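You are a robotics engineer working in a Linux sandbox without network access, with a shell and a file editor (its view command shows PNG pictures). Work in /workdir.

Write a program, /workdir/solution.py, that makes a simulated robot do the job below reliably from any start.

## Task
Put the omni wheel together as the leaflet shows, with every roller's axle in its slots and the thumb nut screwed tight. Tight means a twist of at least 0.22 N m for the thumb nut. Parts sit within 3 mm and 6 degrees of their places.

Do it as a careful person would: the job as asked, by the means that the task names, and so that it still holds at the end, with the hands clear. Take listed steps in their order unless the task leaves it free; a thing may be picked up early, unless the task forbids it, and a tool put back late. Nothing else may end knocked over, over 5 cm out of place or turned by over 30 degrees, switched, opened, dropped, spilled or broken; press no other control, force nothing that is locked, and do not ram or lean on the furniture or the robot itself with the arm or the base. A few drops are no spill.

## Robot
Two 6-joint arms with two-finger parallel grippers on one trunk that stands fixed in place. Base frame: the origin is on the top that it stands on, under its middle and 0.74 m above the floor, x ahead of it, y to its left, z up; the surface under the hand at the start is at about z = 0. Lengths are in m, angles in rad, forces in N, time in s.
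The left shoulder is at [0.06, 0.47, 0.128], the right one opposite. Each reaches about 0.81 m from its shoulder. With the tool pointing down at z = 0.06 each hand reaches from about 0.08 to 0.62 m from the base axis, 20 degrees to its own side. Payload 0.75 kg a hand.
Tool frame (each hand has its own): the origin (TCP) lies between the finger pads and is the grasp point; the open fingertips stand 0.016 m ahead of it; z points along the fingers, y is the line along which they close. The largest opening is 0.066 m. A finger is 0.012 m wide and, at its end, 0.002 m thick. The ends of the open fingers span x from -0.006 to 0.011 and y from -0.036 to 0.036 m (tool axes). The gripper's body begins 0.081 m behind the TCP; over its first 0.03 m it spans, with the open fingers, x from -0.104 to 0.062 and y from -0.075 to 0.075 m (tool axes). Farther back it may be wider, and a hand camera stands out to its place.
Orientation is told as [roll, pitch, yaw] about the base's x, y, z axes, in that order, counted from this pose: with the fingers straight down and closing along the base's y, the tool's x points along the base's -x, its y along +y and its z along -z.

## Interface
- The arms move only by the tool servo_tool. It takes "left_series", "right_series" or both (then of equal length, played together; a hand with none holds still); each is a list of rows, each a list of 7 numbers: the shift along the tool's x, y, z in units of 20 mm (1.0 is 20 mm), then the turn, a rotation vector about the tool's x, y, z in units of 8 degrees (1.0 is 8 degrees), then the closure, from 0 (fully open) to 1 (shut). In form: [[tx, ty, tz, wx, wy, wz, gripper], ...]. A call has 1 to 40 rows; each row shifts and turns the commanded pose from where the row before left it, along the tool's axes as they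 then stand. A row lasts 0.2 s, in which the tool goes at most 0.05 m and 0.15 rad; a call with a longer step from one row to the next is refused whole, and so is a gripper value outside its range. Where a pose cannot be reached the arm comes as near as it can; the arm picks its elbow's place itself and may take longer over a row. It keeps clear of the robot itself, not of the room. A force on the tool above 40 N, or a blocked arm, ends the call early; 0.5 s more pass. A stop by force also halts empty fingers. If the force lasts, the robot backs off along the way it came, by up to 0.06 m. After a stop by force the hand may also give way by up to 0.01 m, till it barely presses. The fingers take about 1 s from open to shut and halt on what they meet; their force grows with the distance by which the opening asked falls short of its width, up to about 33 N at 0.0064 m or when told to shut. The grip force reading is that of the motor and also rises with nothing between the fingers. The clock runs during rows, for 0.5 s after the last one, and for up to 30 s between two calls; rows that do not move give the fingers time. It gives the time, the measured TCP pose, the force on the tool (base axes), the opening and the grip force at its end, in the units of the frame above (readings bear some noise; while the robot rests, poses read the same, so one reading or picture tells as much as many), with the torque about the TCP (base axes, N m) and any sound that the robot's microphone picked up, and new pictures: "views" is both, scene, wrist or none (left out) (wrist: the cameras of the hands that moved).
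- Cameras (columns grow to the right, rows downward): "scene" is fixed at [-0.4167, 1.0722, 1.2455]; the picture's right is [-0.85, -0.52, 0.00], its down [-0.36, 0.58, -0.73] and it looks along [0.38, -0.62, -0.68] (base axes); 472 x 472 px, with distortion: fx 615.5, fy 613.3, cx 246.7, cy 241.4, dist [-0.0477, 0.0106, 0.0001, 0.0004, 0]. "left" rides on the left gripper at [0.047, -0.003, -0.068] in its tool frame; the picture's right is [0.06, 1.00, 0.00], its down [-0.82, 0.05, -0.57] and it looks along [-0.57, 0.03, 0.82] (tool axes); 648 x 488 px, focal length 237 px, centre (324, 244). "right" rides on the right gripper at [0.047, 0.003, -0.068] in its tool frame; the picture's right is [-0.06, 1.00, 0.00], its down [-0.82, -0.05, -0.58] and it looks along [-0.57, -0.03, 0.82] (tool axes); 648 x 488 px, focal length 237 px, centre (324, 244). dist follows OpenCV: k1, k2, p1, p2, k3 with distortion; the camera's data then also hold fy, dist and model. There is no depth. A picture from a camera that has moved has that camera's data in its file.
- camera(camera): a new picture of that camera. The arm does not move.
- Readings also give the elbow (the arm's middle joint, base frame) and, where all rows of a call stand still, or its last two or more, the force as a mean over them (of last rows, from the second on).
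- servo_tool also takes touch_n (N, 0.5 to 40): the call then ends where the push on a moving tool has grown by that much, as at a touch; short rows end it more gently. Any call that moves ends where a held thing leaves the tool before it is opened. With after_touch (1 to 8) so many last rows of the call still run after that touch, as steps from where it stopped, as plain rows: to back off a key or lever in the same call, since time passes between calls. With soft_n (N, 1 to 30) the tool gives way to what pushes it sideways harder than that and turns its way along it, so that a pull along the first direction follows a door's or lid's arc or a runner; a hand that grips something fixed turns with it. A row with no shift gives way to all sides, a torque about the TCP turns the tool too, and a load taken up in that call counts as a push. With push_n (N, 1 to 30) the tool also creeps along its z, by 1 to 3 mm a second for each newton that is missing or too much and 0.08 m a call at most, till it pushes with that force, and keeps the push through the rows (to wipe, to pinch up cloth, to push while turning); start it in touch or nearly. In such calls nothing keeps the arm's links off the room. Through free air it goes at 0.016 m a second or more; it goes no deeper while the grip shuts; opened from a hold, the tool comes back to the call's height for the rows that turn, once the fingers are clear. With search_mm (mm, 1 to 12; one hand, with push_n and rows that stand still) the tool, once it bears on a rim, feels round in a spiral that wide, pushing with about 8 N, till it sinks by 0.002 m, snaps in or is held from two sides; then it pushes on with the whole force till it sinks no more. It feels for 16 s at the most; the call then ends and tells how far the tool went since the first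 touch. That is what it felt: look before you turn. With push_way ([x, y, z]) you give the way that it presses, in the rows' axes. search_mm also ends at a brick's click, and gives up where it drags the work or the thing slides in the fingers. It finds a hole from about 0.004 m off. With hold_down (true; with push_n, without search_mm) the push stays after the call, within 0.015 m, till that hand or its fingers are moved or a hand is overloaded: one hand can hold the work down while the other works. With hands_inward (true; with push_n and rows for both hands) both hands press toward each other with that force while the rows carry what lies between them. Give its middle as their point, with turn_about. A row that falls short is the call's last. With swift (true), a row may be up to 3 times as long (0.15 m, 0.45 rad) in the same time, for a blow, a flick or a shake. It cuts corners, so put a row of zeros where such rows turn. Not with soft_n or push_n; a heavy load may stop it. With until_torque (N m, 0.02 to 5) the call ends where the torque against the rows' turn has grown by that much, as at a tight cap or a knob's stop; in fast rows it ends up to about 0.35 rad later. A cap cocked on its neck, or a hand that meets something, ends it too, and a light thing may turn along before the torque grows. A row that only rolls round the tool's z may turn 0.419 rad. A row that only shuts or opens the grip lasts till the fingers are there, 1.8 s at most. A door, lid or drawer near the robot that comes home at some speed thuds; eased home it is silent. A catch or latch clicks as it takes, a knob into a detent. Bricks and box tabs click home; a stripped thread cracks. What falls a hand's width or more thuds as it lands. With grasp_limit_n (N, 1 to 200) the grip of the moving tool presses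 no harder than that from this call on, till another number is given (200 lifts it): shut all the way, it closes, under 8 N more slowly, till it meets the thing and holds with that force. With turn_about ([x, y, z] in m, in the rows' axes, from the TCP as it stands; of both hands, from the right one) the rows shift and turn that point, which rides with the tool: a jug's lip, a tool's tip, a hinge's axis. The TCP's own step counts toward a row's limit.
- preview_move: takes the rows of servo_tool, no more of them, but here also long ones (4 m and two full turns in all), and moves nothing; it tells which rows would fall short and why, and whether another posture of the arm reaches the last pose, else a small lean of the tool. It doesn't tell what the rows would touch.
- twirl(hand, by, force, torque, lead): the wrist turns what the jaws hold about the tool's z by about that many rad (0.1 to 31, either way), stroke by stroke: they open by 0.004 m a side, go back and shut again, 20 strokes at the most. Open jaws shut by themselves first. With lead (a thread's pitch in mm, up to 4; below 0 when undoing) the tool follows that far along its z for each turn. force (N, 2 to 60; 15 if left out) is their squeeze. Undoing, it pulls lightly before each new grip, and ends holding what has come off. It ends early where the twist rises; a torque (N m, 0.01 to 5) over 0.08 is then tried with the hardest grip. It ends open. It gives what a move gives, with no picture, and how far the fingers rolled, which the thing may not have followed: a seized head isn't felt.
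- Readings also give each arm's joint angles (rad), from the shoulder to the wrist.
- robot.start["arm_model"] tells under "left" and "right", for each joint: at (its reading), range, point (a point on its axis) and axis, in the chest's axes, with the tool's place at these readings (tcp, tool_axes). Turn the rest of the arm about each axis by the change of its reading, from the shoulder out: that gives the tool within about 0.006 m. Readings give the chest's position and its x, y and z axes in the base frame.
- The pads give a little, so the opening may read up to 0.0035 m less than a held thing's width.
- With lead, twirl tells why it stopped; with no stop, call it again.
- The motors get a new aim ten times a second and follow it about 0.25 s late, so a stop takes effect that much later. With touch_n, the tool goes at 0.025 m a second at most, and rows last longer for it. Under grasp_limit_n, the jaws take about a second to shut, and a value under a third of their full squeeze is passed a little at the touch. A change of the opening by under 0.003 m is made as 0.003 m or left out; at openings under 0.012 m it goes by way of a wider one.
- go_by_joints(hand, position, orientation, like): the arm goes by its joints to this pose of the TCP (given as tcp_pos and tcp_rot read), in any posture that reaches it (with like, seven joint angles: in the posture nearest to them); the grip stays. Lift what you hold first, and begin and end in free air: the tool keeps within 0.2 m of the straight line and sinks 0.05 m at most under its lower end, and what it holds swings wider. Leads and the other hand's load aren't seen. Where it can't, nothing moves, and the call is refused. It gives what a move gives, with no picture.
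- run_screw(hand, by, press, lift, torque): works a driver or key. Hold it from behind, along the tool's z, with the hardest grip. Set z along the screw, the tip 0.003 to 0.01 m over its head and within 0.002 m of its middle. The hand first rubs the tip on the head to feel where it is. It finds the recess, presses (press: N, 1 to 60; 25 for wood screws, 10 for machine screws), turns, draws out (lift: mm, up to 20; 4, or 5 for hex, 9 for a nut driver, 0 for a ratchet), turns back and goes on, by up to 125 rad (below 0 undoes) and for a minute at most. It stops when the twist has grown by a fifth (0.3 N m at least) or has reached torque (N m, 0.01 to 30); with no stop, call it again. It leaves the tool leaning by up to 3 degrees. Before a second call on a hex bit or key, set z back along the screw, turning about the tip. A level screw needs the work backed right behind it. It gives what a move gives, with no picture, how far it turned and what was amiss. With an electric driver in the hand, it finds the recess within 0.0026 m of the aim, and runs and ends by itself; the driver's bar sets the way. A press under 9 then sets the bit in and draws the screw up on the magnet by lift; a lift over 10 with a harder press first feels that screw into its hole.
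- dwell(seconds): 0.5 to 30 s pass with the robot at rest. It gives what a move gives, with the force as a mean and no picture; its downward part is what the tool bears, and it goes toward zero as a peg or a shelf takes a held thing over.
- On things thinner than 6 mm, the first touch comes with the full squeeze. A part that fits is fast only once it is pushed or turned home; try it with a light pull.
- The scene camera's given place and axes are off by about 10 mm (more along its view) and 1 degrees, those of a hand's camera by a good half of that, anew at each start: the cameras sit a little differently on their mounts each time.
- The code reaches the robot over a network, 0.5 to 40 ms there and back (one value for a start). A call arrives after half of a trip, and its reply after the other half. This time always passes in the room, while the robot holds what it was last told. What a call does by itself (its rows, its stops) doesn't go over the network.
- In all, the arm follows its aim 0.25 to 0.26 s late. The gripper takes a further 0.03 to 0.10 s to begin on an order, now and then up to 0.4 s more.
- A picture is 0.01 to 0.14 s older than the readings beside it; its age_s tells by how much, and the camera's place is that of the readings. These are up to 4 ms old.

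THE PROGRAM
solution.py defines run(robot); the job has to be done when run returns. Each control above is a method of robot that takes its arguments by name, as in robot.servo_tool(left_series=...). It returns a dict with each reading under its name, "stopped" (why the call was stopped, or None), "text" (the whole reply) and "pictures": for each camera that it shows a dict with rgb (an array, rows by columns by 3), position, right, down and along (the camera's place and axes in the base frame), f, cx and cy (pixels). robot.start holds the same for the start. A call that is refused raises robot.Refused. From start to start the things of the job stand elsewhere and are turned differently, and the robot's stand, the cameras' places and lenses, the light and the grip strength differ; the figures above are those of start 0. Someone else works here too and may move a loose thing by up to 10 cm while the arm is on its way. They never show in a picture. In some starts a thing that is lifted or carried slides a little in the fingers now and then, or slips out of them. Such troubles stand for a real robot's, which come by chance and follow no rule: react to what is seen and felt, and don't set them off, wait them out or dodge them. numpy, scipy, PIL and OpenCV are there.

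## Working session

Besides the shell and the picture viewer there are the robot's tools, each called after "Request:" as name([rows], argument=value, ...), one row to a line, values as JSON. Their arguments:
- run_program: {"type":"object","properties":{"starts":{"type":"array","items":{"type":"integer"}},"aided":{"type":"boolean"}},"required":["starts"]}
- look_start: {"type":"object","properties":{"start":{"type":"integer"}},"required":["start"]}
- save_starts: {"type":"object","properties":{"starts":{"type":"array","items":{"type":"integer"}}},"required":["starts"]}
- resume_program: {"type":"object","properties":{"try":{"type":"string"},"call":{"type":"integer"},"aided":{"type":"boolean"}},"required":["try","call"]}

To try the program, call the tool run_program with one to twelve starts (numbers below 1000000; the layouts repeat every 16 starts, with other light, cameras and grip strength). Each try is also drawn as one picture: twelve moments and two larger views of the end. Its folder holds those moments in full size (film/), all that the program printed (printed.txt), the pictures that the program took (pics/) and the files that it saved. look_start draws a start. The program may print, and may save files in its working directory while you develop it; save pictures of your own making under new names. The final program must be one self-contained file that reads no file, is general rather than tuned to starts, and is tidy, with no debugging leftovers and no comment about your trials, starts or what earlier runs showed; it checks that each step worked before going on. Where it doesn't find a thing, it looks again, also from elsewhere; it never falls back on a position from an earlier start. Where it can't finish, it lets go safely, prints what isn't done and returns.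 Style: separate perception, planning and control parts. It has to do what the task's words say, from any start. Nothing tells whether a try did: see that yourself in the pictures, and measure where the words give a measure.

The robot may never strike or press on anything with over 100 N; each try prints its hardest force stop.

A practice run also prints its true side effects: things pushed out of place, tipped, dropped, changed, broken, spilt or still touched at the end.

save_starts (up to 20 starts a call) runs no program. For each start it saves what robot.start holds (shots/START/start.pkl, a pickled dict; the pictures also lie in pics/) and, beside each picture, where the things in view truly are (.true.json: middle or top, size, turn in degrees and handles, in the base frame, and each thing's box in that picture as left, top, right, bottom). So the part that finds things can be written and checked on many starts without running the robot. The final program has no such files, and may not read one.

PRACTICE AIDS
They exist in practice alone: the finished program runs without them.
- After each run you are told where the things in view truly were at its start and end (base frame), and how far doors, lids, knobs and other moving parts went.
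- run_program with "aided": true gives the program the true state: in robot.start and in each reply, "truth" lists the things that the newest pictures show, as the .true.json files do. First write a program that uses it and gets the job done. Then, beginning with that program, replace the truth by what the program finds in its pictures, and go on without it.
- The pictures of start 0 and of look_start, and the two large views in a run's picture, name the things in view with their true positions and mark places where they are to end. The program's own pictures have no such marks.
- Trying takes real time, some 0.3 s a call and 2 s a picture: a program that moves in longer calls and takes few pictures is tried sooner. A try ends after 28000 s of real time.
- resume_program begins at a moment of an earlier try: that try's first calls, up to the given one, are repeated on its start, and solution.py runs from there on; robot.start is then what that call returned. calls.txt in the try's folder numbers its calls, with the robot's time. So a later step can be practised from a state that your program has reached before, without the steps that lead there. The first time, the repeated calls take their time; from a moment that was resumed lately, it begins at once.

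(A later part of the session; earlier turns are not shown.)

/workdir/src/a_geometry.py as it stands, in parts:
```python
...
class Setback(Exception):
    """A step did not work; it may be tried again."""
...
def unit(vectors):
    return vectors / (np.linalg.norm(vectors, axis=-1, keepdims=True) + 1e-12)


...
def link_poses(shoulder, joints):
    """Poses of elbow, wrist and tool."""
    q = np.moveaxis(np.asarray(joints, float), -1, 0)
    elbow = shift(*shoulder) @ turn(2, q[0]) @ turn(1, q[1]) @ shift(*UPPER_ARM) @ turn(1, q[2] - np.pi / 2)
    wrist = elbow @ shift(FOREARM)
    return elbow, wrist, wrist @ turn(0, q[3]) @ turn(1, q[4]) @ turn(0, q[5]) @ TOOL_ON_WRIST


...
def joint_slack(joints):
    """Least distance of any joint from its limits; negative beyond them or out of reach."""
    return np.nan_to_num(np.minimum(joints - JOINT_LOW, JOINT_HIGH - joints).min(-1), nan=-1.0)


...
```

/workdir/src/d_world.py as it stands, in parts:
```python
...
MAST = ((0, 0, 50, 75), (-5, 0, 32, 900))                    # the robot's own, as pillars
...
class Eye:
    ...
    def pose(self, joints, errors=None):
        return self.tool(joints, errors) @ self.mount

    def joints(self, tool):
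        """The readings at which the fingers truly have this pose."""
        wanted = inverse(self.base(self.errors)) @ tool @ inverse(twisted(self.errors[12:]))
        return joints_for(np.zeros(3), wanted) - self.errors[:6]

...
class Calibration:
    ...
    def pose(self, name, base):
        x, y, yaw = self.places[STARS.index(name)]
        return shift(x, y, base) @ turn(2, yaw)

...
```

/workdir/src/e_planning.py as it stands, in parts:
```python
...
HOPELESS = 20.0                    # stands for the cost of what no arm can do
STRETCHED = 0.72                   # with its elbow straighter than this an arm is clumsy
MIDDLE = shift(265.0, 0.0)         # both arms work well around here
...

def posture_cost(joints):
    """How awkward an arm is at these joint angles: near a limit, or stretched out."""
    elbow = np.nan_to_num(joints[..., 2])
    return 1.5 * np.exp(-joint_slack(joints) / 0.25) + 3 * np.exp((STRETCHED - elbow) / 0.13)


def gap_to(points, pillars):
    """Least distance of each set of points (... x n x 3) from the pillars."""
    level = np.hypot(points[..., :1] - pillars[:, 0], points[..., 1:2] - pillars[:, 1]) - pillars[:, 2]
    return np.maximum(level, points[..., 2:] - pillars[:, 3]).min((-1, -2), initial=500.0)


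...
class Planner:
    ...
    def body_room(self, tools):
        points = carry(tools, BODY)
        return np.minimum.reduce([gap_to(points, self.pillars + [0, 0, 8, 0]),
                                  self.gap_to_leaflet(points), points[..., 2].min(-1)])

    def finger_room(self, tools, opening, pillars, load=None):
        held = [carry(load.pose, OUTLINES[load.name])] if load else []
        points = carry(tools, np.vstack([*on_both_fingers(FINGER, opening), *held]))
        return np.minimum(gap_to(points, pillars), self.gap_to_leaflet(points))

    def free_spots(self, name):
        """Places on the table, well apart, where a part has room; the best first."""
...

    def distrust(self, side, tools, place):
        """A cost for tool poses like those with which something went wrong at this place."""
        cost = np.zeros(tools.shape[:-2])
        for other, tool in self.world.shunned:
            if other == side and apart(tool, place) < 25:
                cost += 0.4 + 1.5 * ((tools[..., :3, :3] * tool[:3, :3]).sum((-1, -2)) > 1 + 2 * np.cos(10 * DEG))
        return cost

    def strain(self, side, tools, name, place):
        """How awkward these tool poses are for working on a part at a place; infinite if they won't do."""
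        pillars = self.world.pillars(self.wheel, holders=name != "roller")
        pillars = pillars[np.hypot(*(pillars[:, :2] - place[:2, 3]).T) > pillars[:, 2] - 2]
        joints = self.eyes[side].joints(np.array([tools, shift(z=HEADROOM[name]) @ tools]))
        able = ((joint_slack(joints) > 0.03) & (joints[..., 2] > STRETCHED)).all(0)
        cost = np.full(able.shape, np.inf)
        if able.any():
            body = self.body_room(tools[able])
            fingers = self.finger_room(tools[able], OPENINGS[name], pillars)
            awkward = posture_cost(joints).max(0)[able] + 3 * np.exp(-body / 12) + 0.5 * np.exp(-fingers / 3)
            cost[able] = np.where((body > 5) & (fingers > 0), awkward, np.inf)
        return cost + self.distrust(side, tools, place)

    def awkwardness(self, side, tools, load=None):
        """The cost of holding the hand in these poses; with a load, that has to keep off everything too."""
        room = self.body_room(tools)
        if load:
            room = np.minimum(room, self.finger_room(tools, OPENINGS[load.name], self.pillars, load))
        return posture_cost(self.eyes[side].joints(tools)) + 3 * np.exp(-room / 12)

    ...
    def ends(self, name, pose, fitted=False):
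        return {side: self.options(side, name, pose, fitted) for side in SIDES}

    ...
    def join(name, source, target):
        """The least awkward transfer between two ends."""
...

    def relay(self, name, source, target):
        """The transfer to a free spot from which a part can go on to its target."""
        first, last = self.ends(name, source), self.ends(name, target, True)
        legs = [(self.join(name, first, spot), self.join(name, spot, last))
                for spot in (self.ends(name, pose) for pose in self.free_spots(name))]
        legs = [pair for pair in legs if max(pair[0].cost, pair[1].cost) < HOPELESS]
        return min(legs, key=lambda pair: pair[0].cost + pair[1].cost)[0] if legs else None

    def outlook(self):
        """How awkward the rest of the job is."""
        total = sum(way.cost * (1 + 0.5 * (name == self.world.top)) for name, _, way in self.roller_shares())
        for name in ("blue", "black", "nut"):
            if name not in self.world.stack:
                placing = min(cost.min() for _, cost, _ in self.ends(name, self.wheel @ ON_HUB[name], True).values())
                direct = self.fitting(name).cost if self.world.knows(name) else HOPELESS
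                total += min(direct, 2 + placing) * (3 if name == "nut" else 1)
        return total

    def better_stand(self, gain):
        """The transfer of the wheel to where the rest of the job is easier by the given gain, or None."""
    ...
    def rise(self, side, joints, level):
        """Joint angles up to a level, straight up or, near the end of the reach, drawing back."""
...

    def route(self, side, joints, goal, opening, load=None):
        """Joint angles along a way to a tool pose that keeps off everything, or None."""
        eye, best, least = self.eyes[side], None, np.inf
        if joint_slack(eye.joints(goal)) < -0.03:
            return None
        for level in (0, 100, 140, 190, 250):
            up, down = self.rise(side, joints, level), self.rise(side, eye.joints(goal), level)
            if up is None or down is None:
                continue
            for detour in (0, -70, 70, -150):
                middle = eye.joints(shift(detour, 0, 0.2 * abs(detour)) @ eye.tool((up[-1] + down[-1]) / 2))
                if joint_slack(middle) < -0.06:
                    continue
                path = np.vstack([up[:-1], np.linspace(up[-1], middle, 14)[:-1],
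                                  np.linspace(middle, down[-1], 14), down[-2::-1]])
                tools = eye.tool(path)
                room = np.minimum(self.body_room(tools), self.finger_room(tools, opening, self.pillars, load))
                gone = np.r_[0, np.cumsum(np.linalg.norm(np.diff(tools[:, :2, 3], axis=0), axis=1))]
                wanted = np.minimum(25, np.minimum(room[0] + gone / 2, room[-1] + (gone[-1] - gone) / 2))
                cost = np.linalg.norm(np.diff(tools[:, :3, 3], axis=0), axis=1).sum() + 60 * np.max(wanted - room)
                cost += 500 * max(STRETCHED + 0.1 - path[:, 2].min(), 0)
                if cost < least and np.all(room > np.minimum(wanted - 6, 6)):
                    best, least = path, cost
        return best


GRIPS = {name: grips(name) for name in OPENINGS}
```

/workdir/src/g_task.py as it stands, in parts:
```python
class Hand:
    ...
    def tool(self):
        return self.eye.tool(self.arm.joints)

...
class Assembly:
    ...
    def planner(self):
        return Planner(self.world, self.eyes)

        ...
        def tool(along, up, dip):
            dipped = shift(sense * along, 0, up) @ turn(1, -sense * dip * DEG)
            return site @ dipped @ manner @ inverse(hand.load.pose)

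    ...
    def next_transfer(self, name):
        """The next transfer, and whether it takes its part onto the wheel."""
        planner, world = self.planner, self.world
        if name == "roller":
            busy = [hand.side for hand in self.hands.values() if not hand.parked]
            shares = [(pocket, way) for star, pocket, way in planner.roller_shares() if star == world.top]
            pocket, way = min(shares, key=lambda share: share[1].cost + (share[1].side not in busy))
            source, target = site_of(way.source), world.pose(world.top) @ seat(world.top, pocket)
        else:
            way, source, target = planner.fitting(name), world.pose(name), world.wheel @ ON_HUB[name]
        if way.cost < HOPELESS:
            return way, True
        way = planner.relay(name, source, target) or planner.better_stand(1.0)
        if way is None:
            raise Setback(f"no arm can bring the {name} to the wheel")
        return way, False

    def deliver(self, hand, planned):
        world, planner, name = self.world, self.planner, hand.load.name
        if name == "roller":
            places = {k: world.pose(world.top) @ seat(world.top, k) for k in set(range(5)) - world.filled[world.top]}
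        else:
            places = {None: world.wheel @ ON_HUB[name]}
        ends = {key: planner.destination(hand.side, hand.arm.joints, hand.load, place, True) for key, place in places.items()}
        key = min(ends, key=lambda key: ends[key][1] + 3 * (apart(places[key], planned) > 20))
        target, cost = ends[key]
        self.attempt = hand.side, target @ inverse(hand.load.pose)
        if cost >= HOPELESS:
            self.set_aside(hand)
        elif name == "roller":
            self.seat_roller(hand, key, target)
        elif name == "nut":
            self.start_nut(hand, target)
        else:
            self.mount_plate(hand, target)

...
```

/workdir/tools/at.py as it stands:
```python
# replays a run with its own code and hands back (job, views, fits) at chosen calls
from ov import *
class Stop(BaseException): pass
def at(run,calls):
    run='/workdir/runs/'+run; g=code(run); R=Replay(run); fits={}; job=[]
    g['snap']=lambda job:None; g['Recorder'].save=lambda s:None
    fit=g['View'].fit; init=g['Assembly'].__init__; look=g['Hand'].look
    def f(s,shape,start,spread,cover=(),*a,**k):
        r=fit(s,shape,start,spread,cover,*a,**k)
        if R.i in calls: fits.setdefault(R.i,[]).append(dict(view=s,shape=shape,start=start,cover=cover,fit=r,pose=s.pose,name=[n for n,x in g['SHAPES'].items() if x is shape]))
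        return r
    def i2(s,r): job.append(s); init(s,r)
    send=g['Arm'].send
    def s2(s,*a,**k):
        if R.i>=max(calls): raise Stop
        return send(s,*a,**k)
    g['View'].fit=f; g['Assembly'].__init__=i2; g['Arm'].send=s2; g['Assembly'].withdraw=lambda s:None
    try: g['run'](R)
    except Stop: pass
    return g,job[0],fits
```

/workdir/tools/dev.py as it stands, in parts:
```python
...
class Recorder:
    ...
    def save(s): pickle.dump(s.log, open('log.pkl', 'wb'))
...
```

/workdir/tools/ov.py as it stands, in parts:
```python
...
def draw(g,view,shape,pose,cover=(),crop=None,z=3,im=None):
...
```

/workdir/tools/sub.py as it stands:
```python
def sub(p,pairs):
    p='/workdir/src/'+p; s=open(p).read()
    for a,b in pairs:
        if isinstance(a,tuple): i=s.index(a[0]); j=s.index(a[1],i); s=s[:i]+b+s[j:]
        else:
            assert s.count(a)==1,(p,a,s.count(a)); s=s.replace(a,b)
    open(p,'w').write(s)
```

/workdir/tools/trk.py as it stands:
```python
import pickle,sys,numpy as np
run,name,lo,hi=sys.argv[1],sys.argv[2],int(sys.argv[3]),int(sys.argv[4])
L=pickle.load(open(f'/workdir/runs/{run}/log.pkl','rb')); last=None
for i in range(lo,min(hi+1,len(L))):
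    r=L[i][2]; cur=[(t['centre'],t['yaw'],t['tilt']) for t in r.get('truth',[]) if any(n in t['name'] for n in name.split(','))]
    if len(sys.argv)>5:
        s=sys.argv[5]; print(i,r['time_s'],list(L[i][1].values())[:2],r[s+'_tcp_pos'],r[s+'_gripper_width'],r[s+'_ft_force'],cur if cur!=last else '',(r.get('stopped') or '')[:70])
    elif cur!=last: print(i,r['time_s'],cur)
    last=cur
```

```bash
cd /workdir/tools; python3 - <<'EOF'
from sub import sub
sub('e_planning.py',[
(("    def route(self, side, joints, goal","GRIPS = {name"),'''    def crossings(self, side, first, last):
        """Ways between two postures up in the air: direct, bent along x, and pushed away from the mast."""
        eye = self.eyes[side]
        for bend, radius in product((0, -70, 70, -150), (0, 190)):
            tools = eye.tool(np.array([first, (first + last) / 2, last]))
            tools[1, :3, 3] += bend, 0, 0.2 * abs(bend)
            outward = tools[:, :2, 3]
            push = np.maximum(radius - np.linalg.norm(outward, axis=1, keepdims=True), 0)
            tools[:, :2, 3] += unit(outward) * push
            stops = np.vstack([first, eye.joints(tools), last])
            if joint_slack(stops).min() > -0.06 and (push.any() or not radius):
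                yield np.vstack([np.linspace(start, end, 1 + int(np.abs(end - start).max() / 0.04), endpoint=False)
                                 for start, end in zip(stops, stops[1:])])

    def route(self, side, joints, goal, opening, load=None):
        """Joint angles along a way to a tool pose that keeps off everything, or None."""
        eye, best, least = self.eyes[side], None, np.inf
        if joint_slack(eye.joints(goal)) < -0.03:
            return None
        for level in (0, 100, 140, 190, 250):
            up, down = self.rise(side, joints, level), self.rise(side, eye.joints(goal), level)
            if up is None or down is None:
                continue
            for crossing in self.crossings(side, up[-1], down[-1]):
                path = np.vstack([up[:-1], crossing, down[::-1]])
                tools = eye.tool(path)
                room = np.minimum(self.body_room(tools), self.finger_room(tools, opening, self.pillars, load))
                gone = np.r_[0, np.cumsum(np.linalg.norm(np.diff(tools[:, :2, 3], axis=0), axis=1))]
                wanted = np.minimum(25, np.minimum(room[0] + gone / 2, room[-1] + (gone[-1] - gone) / 2))
                cost = np.linalg.norm(np.diff(tools[:, :3, 3], axis=0), axis=1).sum() + 60 * np.max(wanted - room)
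                cost += 500 * max(STRETCHED + 0.1 - path[:, 2].min(), 0)
                if cost < least and np.all(room > np.minimum(wanted - 6, 6)):
                    best, least = path, cost
        return best


'''),
(("    def relay(self, name, source, target):","    def outlook"),'''    def relay(self, name, source, target, most):
        """The transfer to a free spot from which a part can go on to its target, if both cost less than the most."""
        first, last, best = self.ends(name, source), self.ends(name, target, True), None
        for spot in (self.ends(name, pose) for pose in self.free_spots(name)):
            way = self.join(name, first, spot)
            if (cost := way.cost + self.join(name, spot, last).cost) < most:
                best, most = way, cost
        return best

'''),
("STRETCHED = 0.72 ","RELAY = 1.2                        # the cost of handing a part over by way of the table\nSTRETCHED = 0.72 "),
("min(direct, 2 + placing)","min(direct, RELAY + 0.6 + placing)"),
])
sub('g_task.py',[
(("        if way.cost < HOPELESS:\n            return way, True","    def deliver("),'''        relay = planner.relay(name, source, target, way.cost - RELAY) if way.cost > 2 else None
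        if relay is None and way.cost < HOPELESS:
            return way, True
        way = relay or planner.better_stand(1.0)
        if way is None:
            raise Setback(f"no arm can bring the {name} to the wheel")
        return way, False

'''),
])
EOF
(timeout 570 python3 dry.py all 1,6 > /tmp/d1.txt 2>&1 &) ; timeout 570 python3 dry.py all 5,7 m > /tmp/d2.txt 2>&1; sleep 25; cat /tmp/d1.txt /tmp/d2.txt | sed -E 's/ [lr][01]\.[0-9]//g; s/ [lr](bl|nu)[01]\.[0-9]\b//g' | cut -c1-250
```

```text
0 1 OK  elbow 0.93 fine 1.02 room 23  brace2.3 16s
1 1 OK  elbow 0.87 fine 0.94 room 22  rbl2.0 rnu0.7R brace2.1 13s
2 1 OK  elbow 1.02 fine 1.21 room 21  rnu1.0R brace2.6 13s
3 1 OK  elbow 0.89 fine 0.96 room 24  brace2.1 14s
4 1 OK  elbow 0.89 fine 1.04 room 14  (hub [391.  30.]>[ 110. -100.]) brace2.3 18s
5 1 OK  elbow 0.75 fine 0.96 room 19  lnu2.3 <<the left arm has no way there>> brace2.1 14s
6 1 OK  elbow 0.89 fine 1.12 room 19  (hub [137.  68.]>[210.  20.]) brace2.4 19s
7 1 OK  elbow 0.87 fine 0.87 room 1 (5, array([130.,  22., 120.])) r2.2 rnu1.3R brace2.4 16s
8 1 OK  elbow 0.93 fine 0.98 room 28  brace2.0 12s
9 1 OK  elbow 0.84 fine 0.87 room 21  rbl2.4 brace2.4 14s
10 1 OK  elbow 1.07 fine 1.07 room 23  l2.1 lbl1.0R brace1.9 14s
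11 1 OK  elbow 0.97 fine 1.15 room 23  (hub [163.  19.]>[250. -20.]) brace2.6 16s
12 1 OK  elbow 0.87 fine 1.00 room 7  r2.5 brace2.0 19s
13 1 OK  elbow 1.01 fine 1.17 room 25  (hub [362. -23.]>[270. -10.]) brace2.0 18s
14 1 OK  elbow 0.97 fine 1.07 room 2 (14, array([ 49., -85.,  82.])) (hub [364.   5.]>[240.  20.]) rnu2.7 brace2.1 17s
15 1 OK  elbow 0.89 fine 0.94 room 24  brace2.4 12s
0 6 OK  elbow 0.88 fine 0.99 room 22  brace2.3 11s
1 6 OK  elbow 0.96 fine 1.20 room 18  rbl0.5R rnu1.4R brace2.2 13s
2 6 OK  elbow 1.05 fine 1.21 room 21  rnu1.4R brace2.5 12s
3 6 OK  elbow 0.92 fine 1.17 room 27  rnu0.4R brace2.5 13s
4 6 OK  elbow 0.96 fine 1.06 room 22  (hub [383.  24.]>[340.  40.]) rnu0.6R brace2.0 13s
5 6 OK  elbow 1.04 fine 1.13 room 23  rnu0.9R brace2.2 13s
6 6 OK  elbow 0.92 fine 1.12 room 16  (hub [133.  73.]>[210.  40.]) brace2.5 13s
7 6 OK  elbow 1.04 fine 1.13 room 5  r2.1 rnu1.7R brace2.3 13s
8 6 OK  elbow 1.00 fine 1.17 room 24  (hub [344. -13.]>[250. -20.]) brace2.6 12s
9 6 OK  elbow 0.89 fine 0.92 room 19  rbl2.5 brace2.5 11s
10 6 OK  elbow 0.85 fine 0.95 room 23  l2.4 lbl1.1R brace1.9 12s
11 6 OK  elbow 0.95 fine 1.13 room 14  (hub [160.  18.]>[250. -20.]) brace2.6 11s
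12 6 OK  elbow 0.77 fine 0.99 room 13  brace2.1 13s
13 6 OK  elbow 0.97 fine 1.08 room 24  (hub [373. -11.]>[250. -20.]) brace2.1 14s
0 5 OK  elbow 0.95 fine 1.03 room 22  [nut at [ 259. -314.]] brace2.2 12s
1 5 OK  elbow 0.92 fine 1.15 room 21  [blue at [279. 478.]] rbl0.6R rnu1.1R brace2.3 13s
2 5 OK  elbow 1.02 fine 1.17 room 17  [nut at [ 540. -188.]] rnu2.1R brace2.8 12s
3 5 OK  elbow 0.89 fine 0.94 room 26  [nut at [ 333. -278.]] brace2.1 13s
4 5 OK  elbow 0.99 fine 1.08 room 23  [nut at [332. -60.]] (hub [386.  30.]>[350.  40.]) rnu0.7R brace2.0 12s
5 5 OK  elbow 1.00 fine 1.07 room 17  [blue at [288. 405.]] rnu0.9R brace2.3 13s
6 5 OK  elbow 0.92 fine 1.02 room 15  [hub at [185. 116.]] rbl2.0 brace2.6 13s
7 5 OK  elbow 0.97 fine 1.05 room 15  [nut at [ 455. -232.]] (hub [197.  52.]>[230.  20.]) brace1.9 13s
8 5 OK  elbow 0.92 fine 0.95 room 25  [nut at [  77. -236.]] brace2.2 12s
9 5 OK  elbow 0.98 fine 1.16 room 23  [hub at [247. 139.]] rbl0.7R brace2.6 12s
10 5 OK  elbow 0.81 fine 1.09 room 21  [hub at [ 341. -149.]] (hub [ 341. -149.]>[ 320. -110.]) lbl1.2R brace2.4 14s
11 5 OK  elbow 1.04 fine 1.19 room 19  [blue at [410. 259.]] (hub [157.  17.]>[240. -10.]) brace2.3 12s
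12 5 OK  elbow 0.86 fine 0.93 room 13  [blue at [382. 278.]] brace2.1 15s
13 5 OK  elbow 0.89 fine 1.14 room 19  [hub at [425.  -0.]] (hub [425.  -0.]>[250. -20.]) brace2.2 13s
14 5 OK  elbow 0.94 fine 1.10 room 17  [nut at [129. -62.]] (hub [370.   6.]>[240.   0.]) brace2.4 14s
15 5 OK  elbow 0.79 fine 1.05 room 23  [black at [ 198. -277.]] brace2.2 15s
0 7 OK  elbow 0.97 fine 1.10 room 22  [blue at [246. 384.]] brace2.4 13s
1 7 OK  elbow 1.01 fine 1.10 room 12  [black at [ 165. -259.]] (hub [321.  64.]>[230.  20.]) brace2.0 13s
2 7 OK  elbow 0.92 fine 1.07 room 29  [blue at [252. 396.]] rnu1.6R brace2.5 14s
3 7 OK  elbow 0.99 fine 1.17 room 25  [nut at [ 299. -418.]] rnu0.6R brace2.4 13s
4 7 OK  elbow 0.91 fine 0.97 room 23  [nut at [431. -57.]] (hub [384.  35.]>[340. -20.]) brace1.8 11s
5 7 OK  elbow 0.98 fine 0.99 room 22  [hub at [274.  64.]] rnu0.9R brace2.5 13s
6 7 OK  elbow 0.95 fine 1.12 room 15  [nut at [259. -30.]] (hub [139.  68.]>[220.  70.]) brace2.6 13s
7 7 OK  elbow 0.91 fine 1.07 room 9  [black at [ 210. -311.]] r2.2 rnu1.6R brace2.4 13s
8 7 OK  elbow 0.90 fine 1.01 room 22  [blue at [303. 416.]] brace2.2 11s
9 7 OK  elbow 0.84 fine 0.87 room 13  [black at [ 135. -207.]] rbl2.3 brace2.6 12s
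10 7 OK  elbow 0.98 fine 0.98 room 24  [blue at [359. 269.]] l2.2 lbl1.0R brace1.8 12s
11 7 OK  elbow 1.05 fine 1.16 room 13  [nut at [ 128. -208.]] (hub [154.  29.]>[260.   0.]) brace1.9 14s
12 7 OK  elbow 0.89 fine 0.95 room 16  [hub at [141.   6.]] (hub [141.   6.]>[240. -20.]) brace2.2 12s
13 7 OK  elbow 0.97 fine 0.99 room 22  [hub at [299. -71.]] brace2.7 12s
14 7 OK  elbow 0.90 fine 1.10 room 17  [nut at [ 109. -119.]] (hub [362.   9.]>[240.   0.]) brace2.3 12s
15 7 OK  elbow 0.90 fine 0.98 room 24  [nut at [234.  36.]] brace2.3 11s
```

```bash
cd /workdir/tools; python3 - <<'EOF'
from sub import sub
sub('e_planning.py',[
(("def posture_cost(joints):","def gap_to(points"),""),
("    def distrust(self, side, tools, place):",'''    def posture_cost(self, side, joints):
        """How awkward an arm is at these joint angles: near a limit, stretched out, or grazing the mast."""
        slack, joints = joint_slack(joints), np.nan_to_num(joints)
        elbow, wrist, _ = (pose[..., :3, 3] for pose in link_poses(self.eyes[side].shoulder, joints))
        room = gap_to(np.linspace(elbow, wrist, 6, axis=-2), np.array(MAST)) - 35
        return 1.5 * np.exp(-slack / 0.25) + 3 * np.exp((STRETCHED - joints[..., 2]) / 0.13) + 3 * np.exp(-room / 12)

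    def distrust(self, side, tools, place):'''),
("            awkward = posture_cost(joints).max(0)[able] + 3 * np.exp(-body / 12) + 0.5 * np.exp(-fingers / 3)\n",
 "            awkward = self.posture_cost(side, joints[:, able]).max(0) + 3 * np.exp(-body / 12) + np.exp(-fingers / 3) / 2\n"),
("        return posture_cost(self.eyes[side].joints(tools))","        return self.posture_cost(side, self.eyes[side].joints(tools))"),
])
EOF
(timeout 570 python3 dry.py 4,5,7,9,10,12,14 1,8 > /tmp/d1.txt 2>&1 &) ; cat > o.py <<'EOF'
from at import *
g,job,fits=at('026_start11',[262])
ims=[]
for f in sorted((f for f in fits[262]),key=lambda f:-f['fit'].support)[:2]:
    print(f['name'],f['fit'].support,f['fit'].count,g['twist_between'](f['start'],f['fit'].pose))
    ims.append(draw(g,f['view'],f['shape'],f['fit'].pose,f['cover'],z=3)[500:1200,600:1350])
Image.fromarray(np.hstack(ims)).save('/workdir/view/a.png')
EOF
python3 o.py; sleep 150; cat /tmp/d1.txt | sed -E 's/ [lr][01]\.[0-9]//g; s/ [lr](bl|nu)[01]\.[0-9]\b//g' | cut -c1-250; cd ..; python3 tools/trk.py 026_start11 roller 255 263 right | cut -c1-100
```

```text
Setback: the roller is not properly in the hand
262 538s END real 27
['roller'] 0.5416666666666666 26 [-0.   0.   0.  -0.8  0.   0.5]
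['roller'] 0.5416666666666666 26 [-0.  -0.1  0.  -1.7 -0.1 -2.3]
4 1 OK  elbow 0.89 fine 1.04 room 14  (hub [391.  30.]>[ 110. -100.]) r2.0 brace2.3 18s
5 1 OK  elbow 1.04 fine 1.10 room 28  rnu0.9R brace2.1 16s
7 1 OK  elbow 0.91 fine 1.15 room -1 (6, array([125.,  52.,  74.])) l2.2 rnu1.3R brace2.4 15s
9 1 OK  elbow 0.84 fine 0.87 room 22  rbl2.4 brace2.4 14s
10 1 OK  elbow 1.07 fine 1.07 room 23  l2.1 lbl1.0R brace1.9 18s
12 1 OK  elbow 0.87 fine 1.00 room 7  r2.6 brace2.0 18s
14 1 OK  elbow 0.97 fine 1.07 room 2 (14, array([ 49., -85.,  82.])) (hub [364.   5.]>[240.  20.]) rnu2.8 brace2.1 18s
4 8 OK  elbow 0.97 fine 1.10 room 23  (hub [384.  23.]>[340.  40.]) rnu0.6R brace1.9 14s
5 8 OK  elbow 0.99 fine 1.08 room 26  rnu0.9R brace2.2 18s
7 8 OK  elbow 1.03 fine 1.18 room 19  rnu1.8R brace2.4 15s
255 523.0 [2] [0.2226, -0.1293, 0.0252] 0.0439 [-1.4, -2.8, -5.9] [([0.272, 0.052, 0.015], -94.0, 90
256 523.9 [2] [0.2228, -0.1283, 0.0258] 0.0439 [1.4, 2.2, -3.8]  
257 525.2 [2] [0.2229, -0.1278, 0.0261] 0.0261 [1.9, 2.5, -0.1] [([0.272, 0.052, 0.015], -94.0, 90),
258 528.1 [12] [0.222, -0.1282, 0.0634] 0.0261 [-2.0, -4.8, -7.8] [([0.272, 0.052, 0.015], -94.0, 90
259 533.4 [23] [0.2689, -0.0605, 0.1142] 0.0261 [-6.8, -11.9, -5.4] [([0.272, 0.052, 0.015], -94.0, 
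260 534.1 [1, 'wrist'] [0.269, -0.0604, 0.1144] 0.0261 [-5.7, -10.7, -4.1] [([0.272, 0.052, 0.015], 
261 536.8 [9] [0.2713, -0.0604, 0.0748] 0.0261 [1.0, 1.8, 0.9] [([0.272, 0.052, 0.015], -94.0, 90), 
262 537.5 [1, 'wrist'] [0.2711, -0.0606, 0.0747] 0.0261 [-1.3, -4.4, -1.0]  
263 540.3 [11] [0.2674, -0.0661, 0.1003] 0.0261 [-1.5, 0.0, -4.9] [([0.272, 0.052, 0.015], -94.0, 90
```

View /workdir/view/a.png

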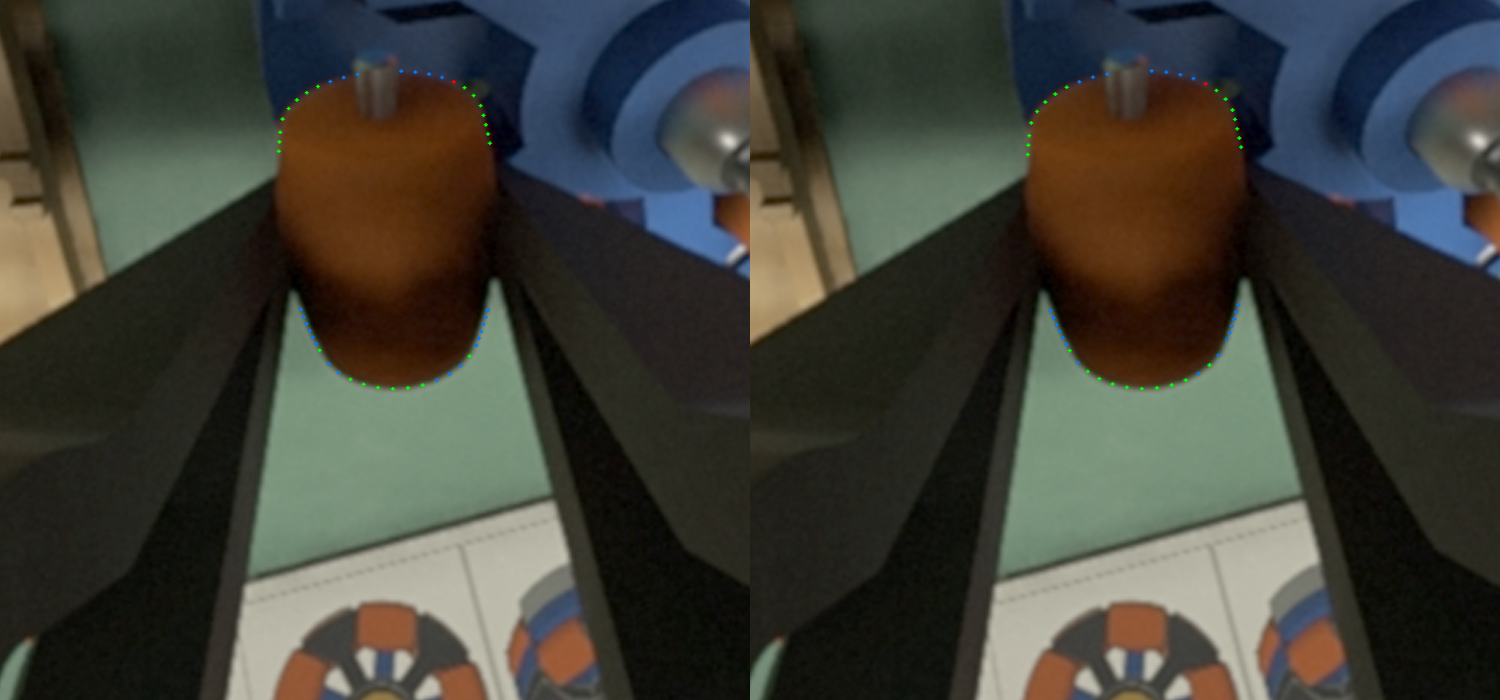

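```bash
cd /workdir; wc -l src/*.py; cat tools/build.sh; cat src/a_geometry.py src/b_parts.py
```

```text
   152 src/a_geometry.py
   202 src/b_parts.py
   338 src/c_perception.py
   390 src/d_world.py
   328 src/e_planning.py
   148 src/f_control.py
   604 src/g_task.py
  2162 total
#!/bin/bash
cd /workdir; cat src/[a-g]_*.py tools/dev.py "$@" > solution.py; python3 -m py_compile solution.py
"""Assembles the omni wheel: hub, five rollers, blue plate, five rollers, black plate, thumb nut.

Lengths are in millimetres and angles in radians, except where the robot is called.
A pose is a 4x4 matrix; a twist is a rotation vector followed by a shift, in the pose's own axes.
"""
from dataclasses import dataclass, field
from functools import cached_property, partial
from itertools import product

import cv2
import numpy as np
from scipy.optimize import linear_sum_assignment
from scipy.spatial import ConvexHull
from scipy.spatial.transform import Rotation

cv2.setNumThreads(1)
DEG = np.pi / 180
UP = np.array([0.0, 0.0, 1.0])
SIDES = ("left", "right")


class Setback(Exception):
    """A step did not work; it may be tried again."""


# ======================================================================================
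# Geometry
# ======================================================================================

def turn(axis, angle):
    """Poses that turn about coordinate axis 0, 1 or 2; the angle may be an array."""
    angle = np.asarray(angle, float)
    out = np.tile(np.eye(4), angle.shape + (1, 1))
    i, j = (axis + 1) % 3, (axis + 2) % 3
    out[..., i, i] = out[..., j, j] = np.cos(angle)
    out[..., j, i] = np.sin(angle)
    out[..., i, j] = -np.sin(angle)
    return out


def shift(x=0.0, y=0.0, z=0.0):
    out = np.eye(4)
    out[:3, 3] = x, y, z
    return out


def pose_of(axes, place):
    out = shift(*place)
    out[:3, :3] = axes
    return out


def inverse(pose):
    return np.linalg.inv(pose)


def carry(pose, points):
    """Points (n x 3) taken through one pose or a stack of poses."""
    return np.asarray(points, float) @ np.swapaxes(pose[..., :3, :3], -1, -2) + pose[..., None, :3, 3]


def twisted(twist):
    return pose_of(Rotation.from_rotvec(twist[:3]).as_matrix(), twist[3:])


def twist_between(start, end):
    step = inverse(start) @ end
    return np.concatenate([Rotation.from_matrix(step[..., :3, :3]).as_rotvec(), step[..., :3, 3]], -1)


def unit(vectors):
    return vectors / (np.linalg.norm(vectors, axis=-1, keepdims=True) + 1e-12)


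def wrap(angle, period=2 * np.pi):
    return (angle + period / 2) % period - period / 2


def heading(vector):
    return np.arctan2(vector[1], vector[0])


def apart(a, b):
    """Level distance between two poses."""
    return float(np.linalg.norm(a[:2, 3] - b[:2, 3]))


def slant(pose):
    """Angle between a pose's z axis and the vertical."""
    return float(np.arccos(np.clip(pose[2, 2], -1, 1)))


# ======================================================================================
# Arm kinematics; joints are waist, shoulder, elbow, forearm roll, wrist pitch, wrist roll
# ======================================================================================

UPPER_ARM = (59.55, 0.0, 300.0)
FOREARM = 300.0
HAND = 199.7
JOINT_LOW = np.array([-2.9, -1.7, 0.5, -2.9, 0.35, -2.85])
JOINT_HIGH = np.array([2.9, 1.17, 3.0, 2.9, 2.12, 2.85])
TOOL_ON_WRIST = shift(HAND) @ turn(1, np.pi / 2)
TOOL_DOWN = turn(1, np.pi)


def link_poses(shoulder, joints):
    """Poses of elbow, wrist and tool."""
    q = np.moveaxis(np.asarray(joints, float), -1, 0)
    elbow = shift(*shoulder) @ turn(2, q[0]) @ turn(1, q[1]) @ shift(*UPPER_ARM) @ turn(1, q[2] - np.pi / 2)
    wrist = elbow @ shift(FOREARM)
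    return elbow, wrist, wrist @ turn(0, q[3]) @ turn(1, q[4]) @ turn(0, q[5]) @ TOOL_ON_WRIST


def tool_pose(shoulder, joints):
    return link_poses(shoulder, joints)[2]


def joints_for(shoulder, tool):
    """Elbow-up joint angles for one tool pose or a stack; NaN where it is out of reach."""
    wrist = tool @ inverse(TOOL_ON_WRIST)
    x, y, z = np.moveaxis(wrist[..., :3, 3] - shoulder, -1, 0)
    span, upper = np.sqrt(x * x + y * y + z * z), np.linalg.norm(UPPER_ARM)
    with np.errstate(invalid="ignore"):
        at_shoulder = np.arccos((upper ** 2 + span ** 2 - FOREARM ** 2) / (2 * upper * span))
        at_wrist = np.arccos((FOREARM ** 2 + span ** 2 - upper ** 2) / (2 * FOREARM * span))
    waist, rise = np.arctan2(y, x), np.arcsin(z / span)
    lift = np.arctan2(UPPER_ARM[2], UPPER_ARM[0]) - rise - at_shoulder
    dip = at_wrist - rise
    rest = turn(1, -dip) @ turn(2, -waist) @ wrist
    return np.stack([waist, lift, dip - lift + np.pi / 2,
                     np.arctan2(rest[..., 1, 0], -rest[..., 2, 0]),
                     np.arccos(np.clip(rest[..., 0, 0], -1, 1)),
                     np.arctan2(rest[..., 0, 1], rest[..., 0, 2])], -1)


def joint_slack(joints):
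    """Least distance of any joint from its limits; negative beyond them or out of reach."""
    return np.nan_to_num(np.minimum(joints - JOINT_LOW, JOINT_HIGH - joints).min(-1), nan=-1.0)


def gravity_load(joints):
    """The torques (N m) with which the arm's own weight pulls on its joints."""
    q = np.moveaxis(np.asarray(joints, float), -1, 0)
    dip = q[1] + q[2] - np.pi / 2
    wrist = 0.9 * (np.cos(dip) * np.cos(q[4]) * np.cos(q[3]) - np.sin(dip) * np.sin(q[4]))
    roll = 0.9 * -np.cos(dip) * np.sin(q[4]) * np.sin(q[3])
    hand = 0.9 * (np.cos(dip) * np.cos(q[4]) - np.sin(dip) * np.sin(q[4]) * np.cos(q[3]))
    elbow = hand + 4.0 * np.cos(dip)
    lift = elbow + 6.4 * np.sin(q[1] + np.arctan2(UPPER_ARM[0], UPPER_ARM[2]))
    return np.stack([0 * lift, lift, elbow, roll, wrist, 0 * lift], -1)


# ======================================================================================
# Models of the parts; each has its own axis as z, and a star has a pocket on its x axis
# ======================================================================================

STEP = 72 * DEG                    # from one pocket to the next
RIM, CORE = 64.0, 25.0
SPOKE_HALF, POCKET_HALF = 6.4, 18.6
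SLOT_RADIUS, SLOT_HALF, SLOT_END, SLOT_DEPTH = 52.0, 2.83, 25.1, 5.4
BARREL, BARREL_END, BARREL_HALF, FILLET = 14.0, 11.55, 18.0, 1.95
AXLE, AXLE_HALF = 2.4, 24.5
HUB_TOP, POST_RADIUS, POST_TOP, STUD_TOP = 18.25, 7.95, 71.15, 84.1
BLUE_STEP, BLUE_TOP, BLUE_BOSS = 11.2, 29.55, 40.65
BLACK_TOP, BLACK_BOSS = 11.3, 23.4
BORE = 8.2
NUT_RADIUS, NUT_COLLAR, NUT_TOP = 17.0, 4.0, 14.0
LEAFLET_HALF, LEAFLET_DEPTH, LEAFLET_HEIGHT = 210.0, 193.0, 265.0
HOLDER_SEAT = 21.0                 # height of a roller's axis in its holder
SLOTTED_TOP = {"hub": HUB_TOP, "blue": BLUE_TOP}
HEIGHT = {"hub": HUB_TOP, "blue": BLUE_BOSS, "black": BLACK_BOSS, "nut": NUT_TOP}
ON_HUB = {"hub": np.eye(4), "blue": shift(z=HUB_TOP) @ turn(2, STEP / 2),
          "black": shift(z=HUB_TOP + BLUE_TOP) @ turn(2, STEP / 2), "nut": shift(z=POST_TOP)}
LYING = turn(1, np.pi / 2)         # from a roller's site, whose x is along the axle and whose z is up


def seat(name, pocket):
    """A roller's site in a slotted star's own axes; its y points to the post."""
    return turn(2, pocket * STEP) @ shift(SLOT_RADIUS, 0, SLOTTED_TOP[name] - SLOT_DEPTH + AXLE) @ turn(2, np.pi / 2)


def site_of(roller):
    axle = roller[:3, 2]
    across = unit(np.cross(UP, axle))
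    return pose_of(np.c_[axle, across, np.cross(axle, across)], roller[:3, 3])


def stroke(start, end, count):
    """Points and directions along a straight edge, short of its corners."""
    start, end = np.array(start, float), np.array(end, float)
    margin = min(0.25, 0.8 / np.linalg.norm(end - start))
    share = margin + (1 - 2 * margin) * (np.arange(count) + 0.5) / count
    return np.c_[start + np.outer(share, end - start), np.tile(unit(end - start), (count, 1))]


def ring(radius, z, count, start=0.0, end=2 * np.pi):
    """Points and directions along a level arc."""
    a = start + (end - start) * (np.arange(count) + 0.5) / count
    return np.c_[radius * np.cos(a), radius * np.sin(a), np.full(count, z), -np.sin(a), np.cos(a), 0 * a]


def prism(outline, low, high):
    return np.array([[x, y, z] for x, y in outline for z in (low, high)], float)


def polygon(radius, corners):
    a = np.arange(corners) * 2 * np.pi / corners
    return radius * np.c_[np.cos(a), np.sin(a)]


class Shape:
    """A rigid part: sharp edges, round flanks (rows of z, radius, slope) and convex blocks."""

    orange = False

    def __init__(self, edges, blocks, flanks=()):
        self.edges = np.vstack(edges)
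        self.flanks = np.vstack([np.empty((0, 3)), *flanks])
        faces = [np.unique(ConvexHull(block).equations.round(5), axis=0) for block in blocks]
        self.faces = np.vstack(faces)
        self.first_face = np.cumsum([0] + [len(f) for f in faces[:-1]])

    def contour(self, eye):
        """Edge points and directions, with the outlines of the round flanks as seen from the eye."""
        z, radius, slope = self.flanks.T
        swing = np.arccos(np.clip((radius + slope * (eye[2] - z)) / max(np.hypot(*eye[:2]), 1e-6), -1, 1))
        rows = [self.edges]
        for a in (heading(eye) + swing, heading(eye) - swing):
            c, s = np.cos(a), np.sin(a)
            rows.append(np.c_[radius * c, radius * s, z, slope * c, slope * s, np.ones_like(z)])
        rows = np.vstack(rows)
        return rows[:, :3], rows[:, 3:]

    def hides(self, points, eye, grow):
        """Which points lie behind the part, grown by a margin, as seen from the eye."""
        here = points @ self.faces[:, :3].T + self.faces[:, 3] - grow
        there = self.faces[:, :3] @ eye + self.faces[:, 3] - grow
        with np.errstate(divide="ignore", invalid="ignore"):
            crossing = here / (here - there)
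        enter = np.where(here > 0, np.where(there > 0, np.inf, crossing), 0.0)
        leave = np.where((here <= 0) & (there > 0), crossing, 1.0)
        return (np.maximum.reduceat(enter, self.first_face, 1)
                < np.minimum.reduceat(leave, self.first_face, 1)).any(1)


def flank(radius, low, high, count):
    return np.c_[np.linspace(low, high, count), np.full(count, radius), np.zeros(count)]


def star(low, high, slotted, twist=0.0):
    """Edges and blocks of a five-spoked star."""
    along = np.array([np.cos(STEP / 2), np.sin(STEP / 2)])
    across = np.array([along[1], -along[0]]) * SPOKE_HALF
    root = along * np.sqrt(CORE ** 2 - SPOKE_HALF ** 2) + across
    neck = along * (POCKET_HALF - across[1]) / along[1] + across
    tip = np.array([np.sqrt(RIM ** 2 - POCKET_HALF ** 2), POCKET_HALF])
    half = [stroke([*tip, low], [*tip, high], 3)]
    for z in (low, high):
        half += [ring(CORE, z, 2, 0, heading(root)), stroke([*root, z], [*neck, z], 5),
                 ring(RIM, z, 7, heading(tip) + 0.01, STEP / 2)]
        if slotted and z == high:
            inner, outer = SLOT_RADIUS - SLOT_HALF, SLOT_RADIUS + SLOT_HALF
            path = [neck, (inner, POCKET_HALF), (inner, SLOT_END), (outer, SLOT_END), (outer, POCKET_HALF), tip]
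            half += [stroke([*a, z], [*b, z], n) for a, b, n in zip(path, path[1:], (5, 2, 2, 2, 3))]
        else:
            half.append(stroke([*neck, z], [*tip, z], 8))
    half = np.vstack(half)
    sector = np.vstack([half, half * [1, -1, 1, 1, -1, 1]])
    side = np.array([neck, tip, ring(RIM, 0, 1, heading(tip), STEP / 2)[0, :2], along * RIM])
    head = np.vstack([side, 2 * np.outer(side @ along, along) - side])
    stem = [across, -across, neck, neck - 2 * across]
    edges, blocks = [], [prism(polygon(CORE, 15), low, high)]
    for k in range(5):
        spin = turn(2, twist + k * STEP)
        edges.append(np.c_[carry(spin, sector[:, :3]), carry(spin, sector[:, 3:])])
        blocks += [carry(spin, prism(outline, low, high)) for outline in (head, stem)]
    return edges, blocks


def hub_shape():
    edges, blocks = star(0, HUB_TOP, True)
    edges += [ring(POST_RADIUS, HUB_TOP, 14), ring(5.46, POST_TOP, 10), ring(3.0, STUD_TOP, 8)]
    blocks += [prism(polygon(POST_RADIUS, 12), HUB_TOP, 67.8), prism(polygon(3.9, 8), 67.8, 82.5)]
    return Shape(edges, blocks, [flank(POST_RADIUS, HUB_TOP + 3, 65, 14), flank(3.9, 73, 81, 4)])


def bossed(edges, blocks, radius, low, high):
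    edges = edges + [ring(radius, low, 24), ring(radius, high, 28), ring(BORE, high, 16)]
    return Shape(edges, blocks + [prism(polygon(radius, 18), low, high)], [flank(radius, low + 2, high - 2, 3)])


def blue_shape():
    lower, upper = star(0, BLUE_STEP, False, STEP / 2), star(BLUE_STEP, BLUE_TOP, True)
    return bossed(lower[0] + upper[0], lower[1] + upper[1], 15.0, BLUE_TOP, BLUE_BOSS)


class RollerShape(Shape):
    """An orange barrel with rounded rims on an axle; only the barrel's outline is looked for."""

    orange = True

    def __init__(self):
        bulge = (BARREL - BARREL_END) / BARREL_HALF ** 2
        z = np.linspace(-1, 1, 28) * (BARREL_HALF - FILLET)
        flanks = [np.c_[z, BARREL - bulge * z ** 2, -2 * bulge * z]]
        barrel = np.vstack([prism(polygon(BARREL - bulge * h ** 2 - 0.5 * (h > 15), 14), -h, h)
                            for h in (BARREL_HALF - 0.4, 10.0, 3.0)])
        super().__init__([np.empty((0, 6))], [barrel, prism(polygon(AXLE, 6), -AXLE_HALF, AXLE_HALF)], flanks)
        self.rims = np.vstack([ring(BARREL_END - 0.75 * FILLET, end * (BARREL_HALF - FILLET), 36) for end in (-1, 1)])

    def contour(self, eye):
        points, directions = super().contour(eye)
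        centres, tangents = self.rims[:, :3], self.rims[:, 3:]
        normals = unit(np.cross(tangents, centres - eye))
        normals *= np.sign(normals[:, 2:] * centres[:, 2:])
        outline = ((normals * unit(centres * [1, 1, 0])).sum(1) > -0.1) & (np.abs(normals[:, 2]) > 0.3)
        return np.vstack([points, centres + FILLET * normals]), np.vstack([directions, tangents * outline[:, None]])


def nut_shape():
    corners = polygon(NUT_RADIUS, 12)
    edges = [stroke([*corners[k - 1], z], [*corners[k], z], 4) for k in range(12) for z in (NUT_COLLAR, NUT_TOP)]
    edges += [stroke([*c, NUT_COLLAR], [*c, NUT_TOP], 3) for c in corners] + [ring(4.2, NUT_TOP, 14)]
    return Shape(edges, [prism(corners, NUT_COLLAR, NUT_TOP)])


def leaflet_shape():
    """The leaflet stands like a tent; its origin is the middle of its front foot and x points behind it."""
    left, right = ([(0, y, 0), (LEAFLET_DEPTH / 2, y, LEAFLET_HEIGHT), (LEAFLET_DEPTH, y, 0)]
                   for y in (LEAFLET_HALF, -LEAFLET_HALF))
    edges = [stroke(left[0], right[0], 60), stroke(*left[:2], 30), stroke(*right[:2], 30)]
    return Shape(edges, [np.array(left + right)])


SHAPES = {"leaflet": leaflet_shape(), "hub": hub_shape(), "blue": blue_shape(),
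          "black": bossed(*star(0, BLACK_TOP, False), 21.0, BLACK_TOP, BLACK_BOSS),
          "roller": RollerShape(), "nut": nut_shape()}

# One finger in the tool's axes, with y counted outward from the inner face of its tip.
FINGER_TIP = 16.0
FINGER_EDGES = np.vstack([stroke((-2.5, 0, 16), (-24.3, 6.05, -45), 30), stroke((7.6, 0, 16), (-2.5, 0, 16), 6),
                          stroke((7.6, 1.43, 16), (15.7, 19.8, -25), 30)])
FINGER_BLOCKS = (
    np.array([[-2.5, 0, 16], [7.6, 0, 16], [7.6, 1.4, 16], [-2.5, 1.4, 16],
              [-17.2, 4.1, -25], [15.7, 4.1, -25], [15.7, 19.8, -25], [-17.2, 19.8, -25]]),
    np.array([[-17.2, 4.1, -25], [15.7, 4.1, -25], [15.7, 19.8, -25], [-17.2, 19.8, -25],
              [24, 28, -36], [24, 5, -36], [26, 36, -55], [-32, 36, -66], [-32, 8, -66], [26, 8, -55]]))


def on_both_fingers(points, opening):
    moved = np.asarray(points, float) + [0, opening / 2, 0]
    return moved, moved * [1, -1, 1]
```

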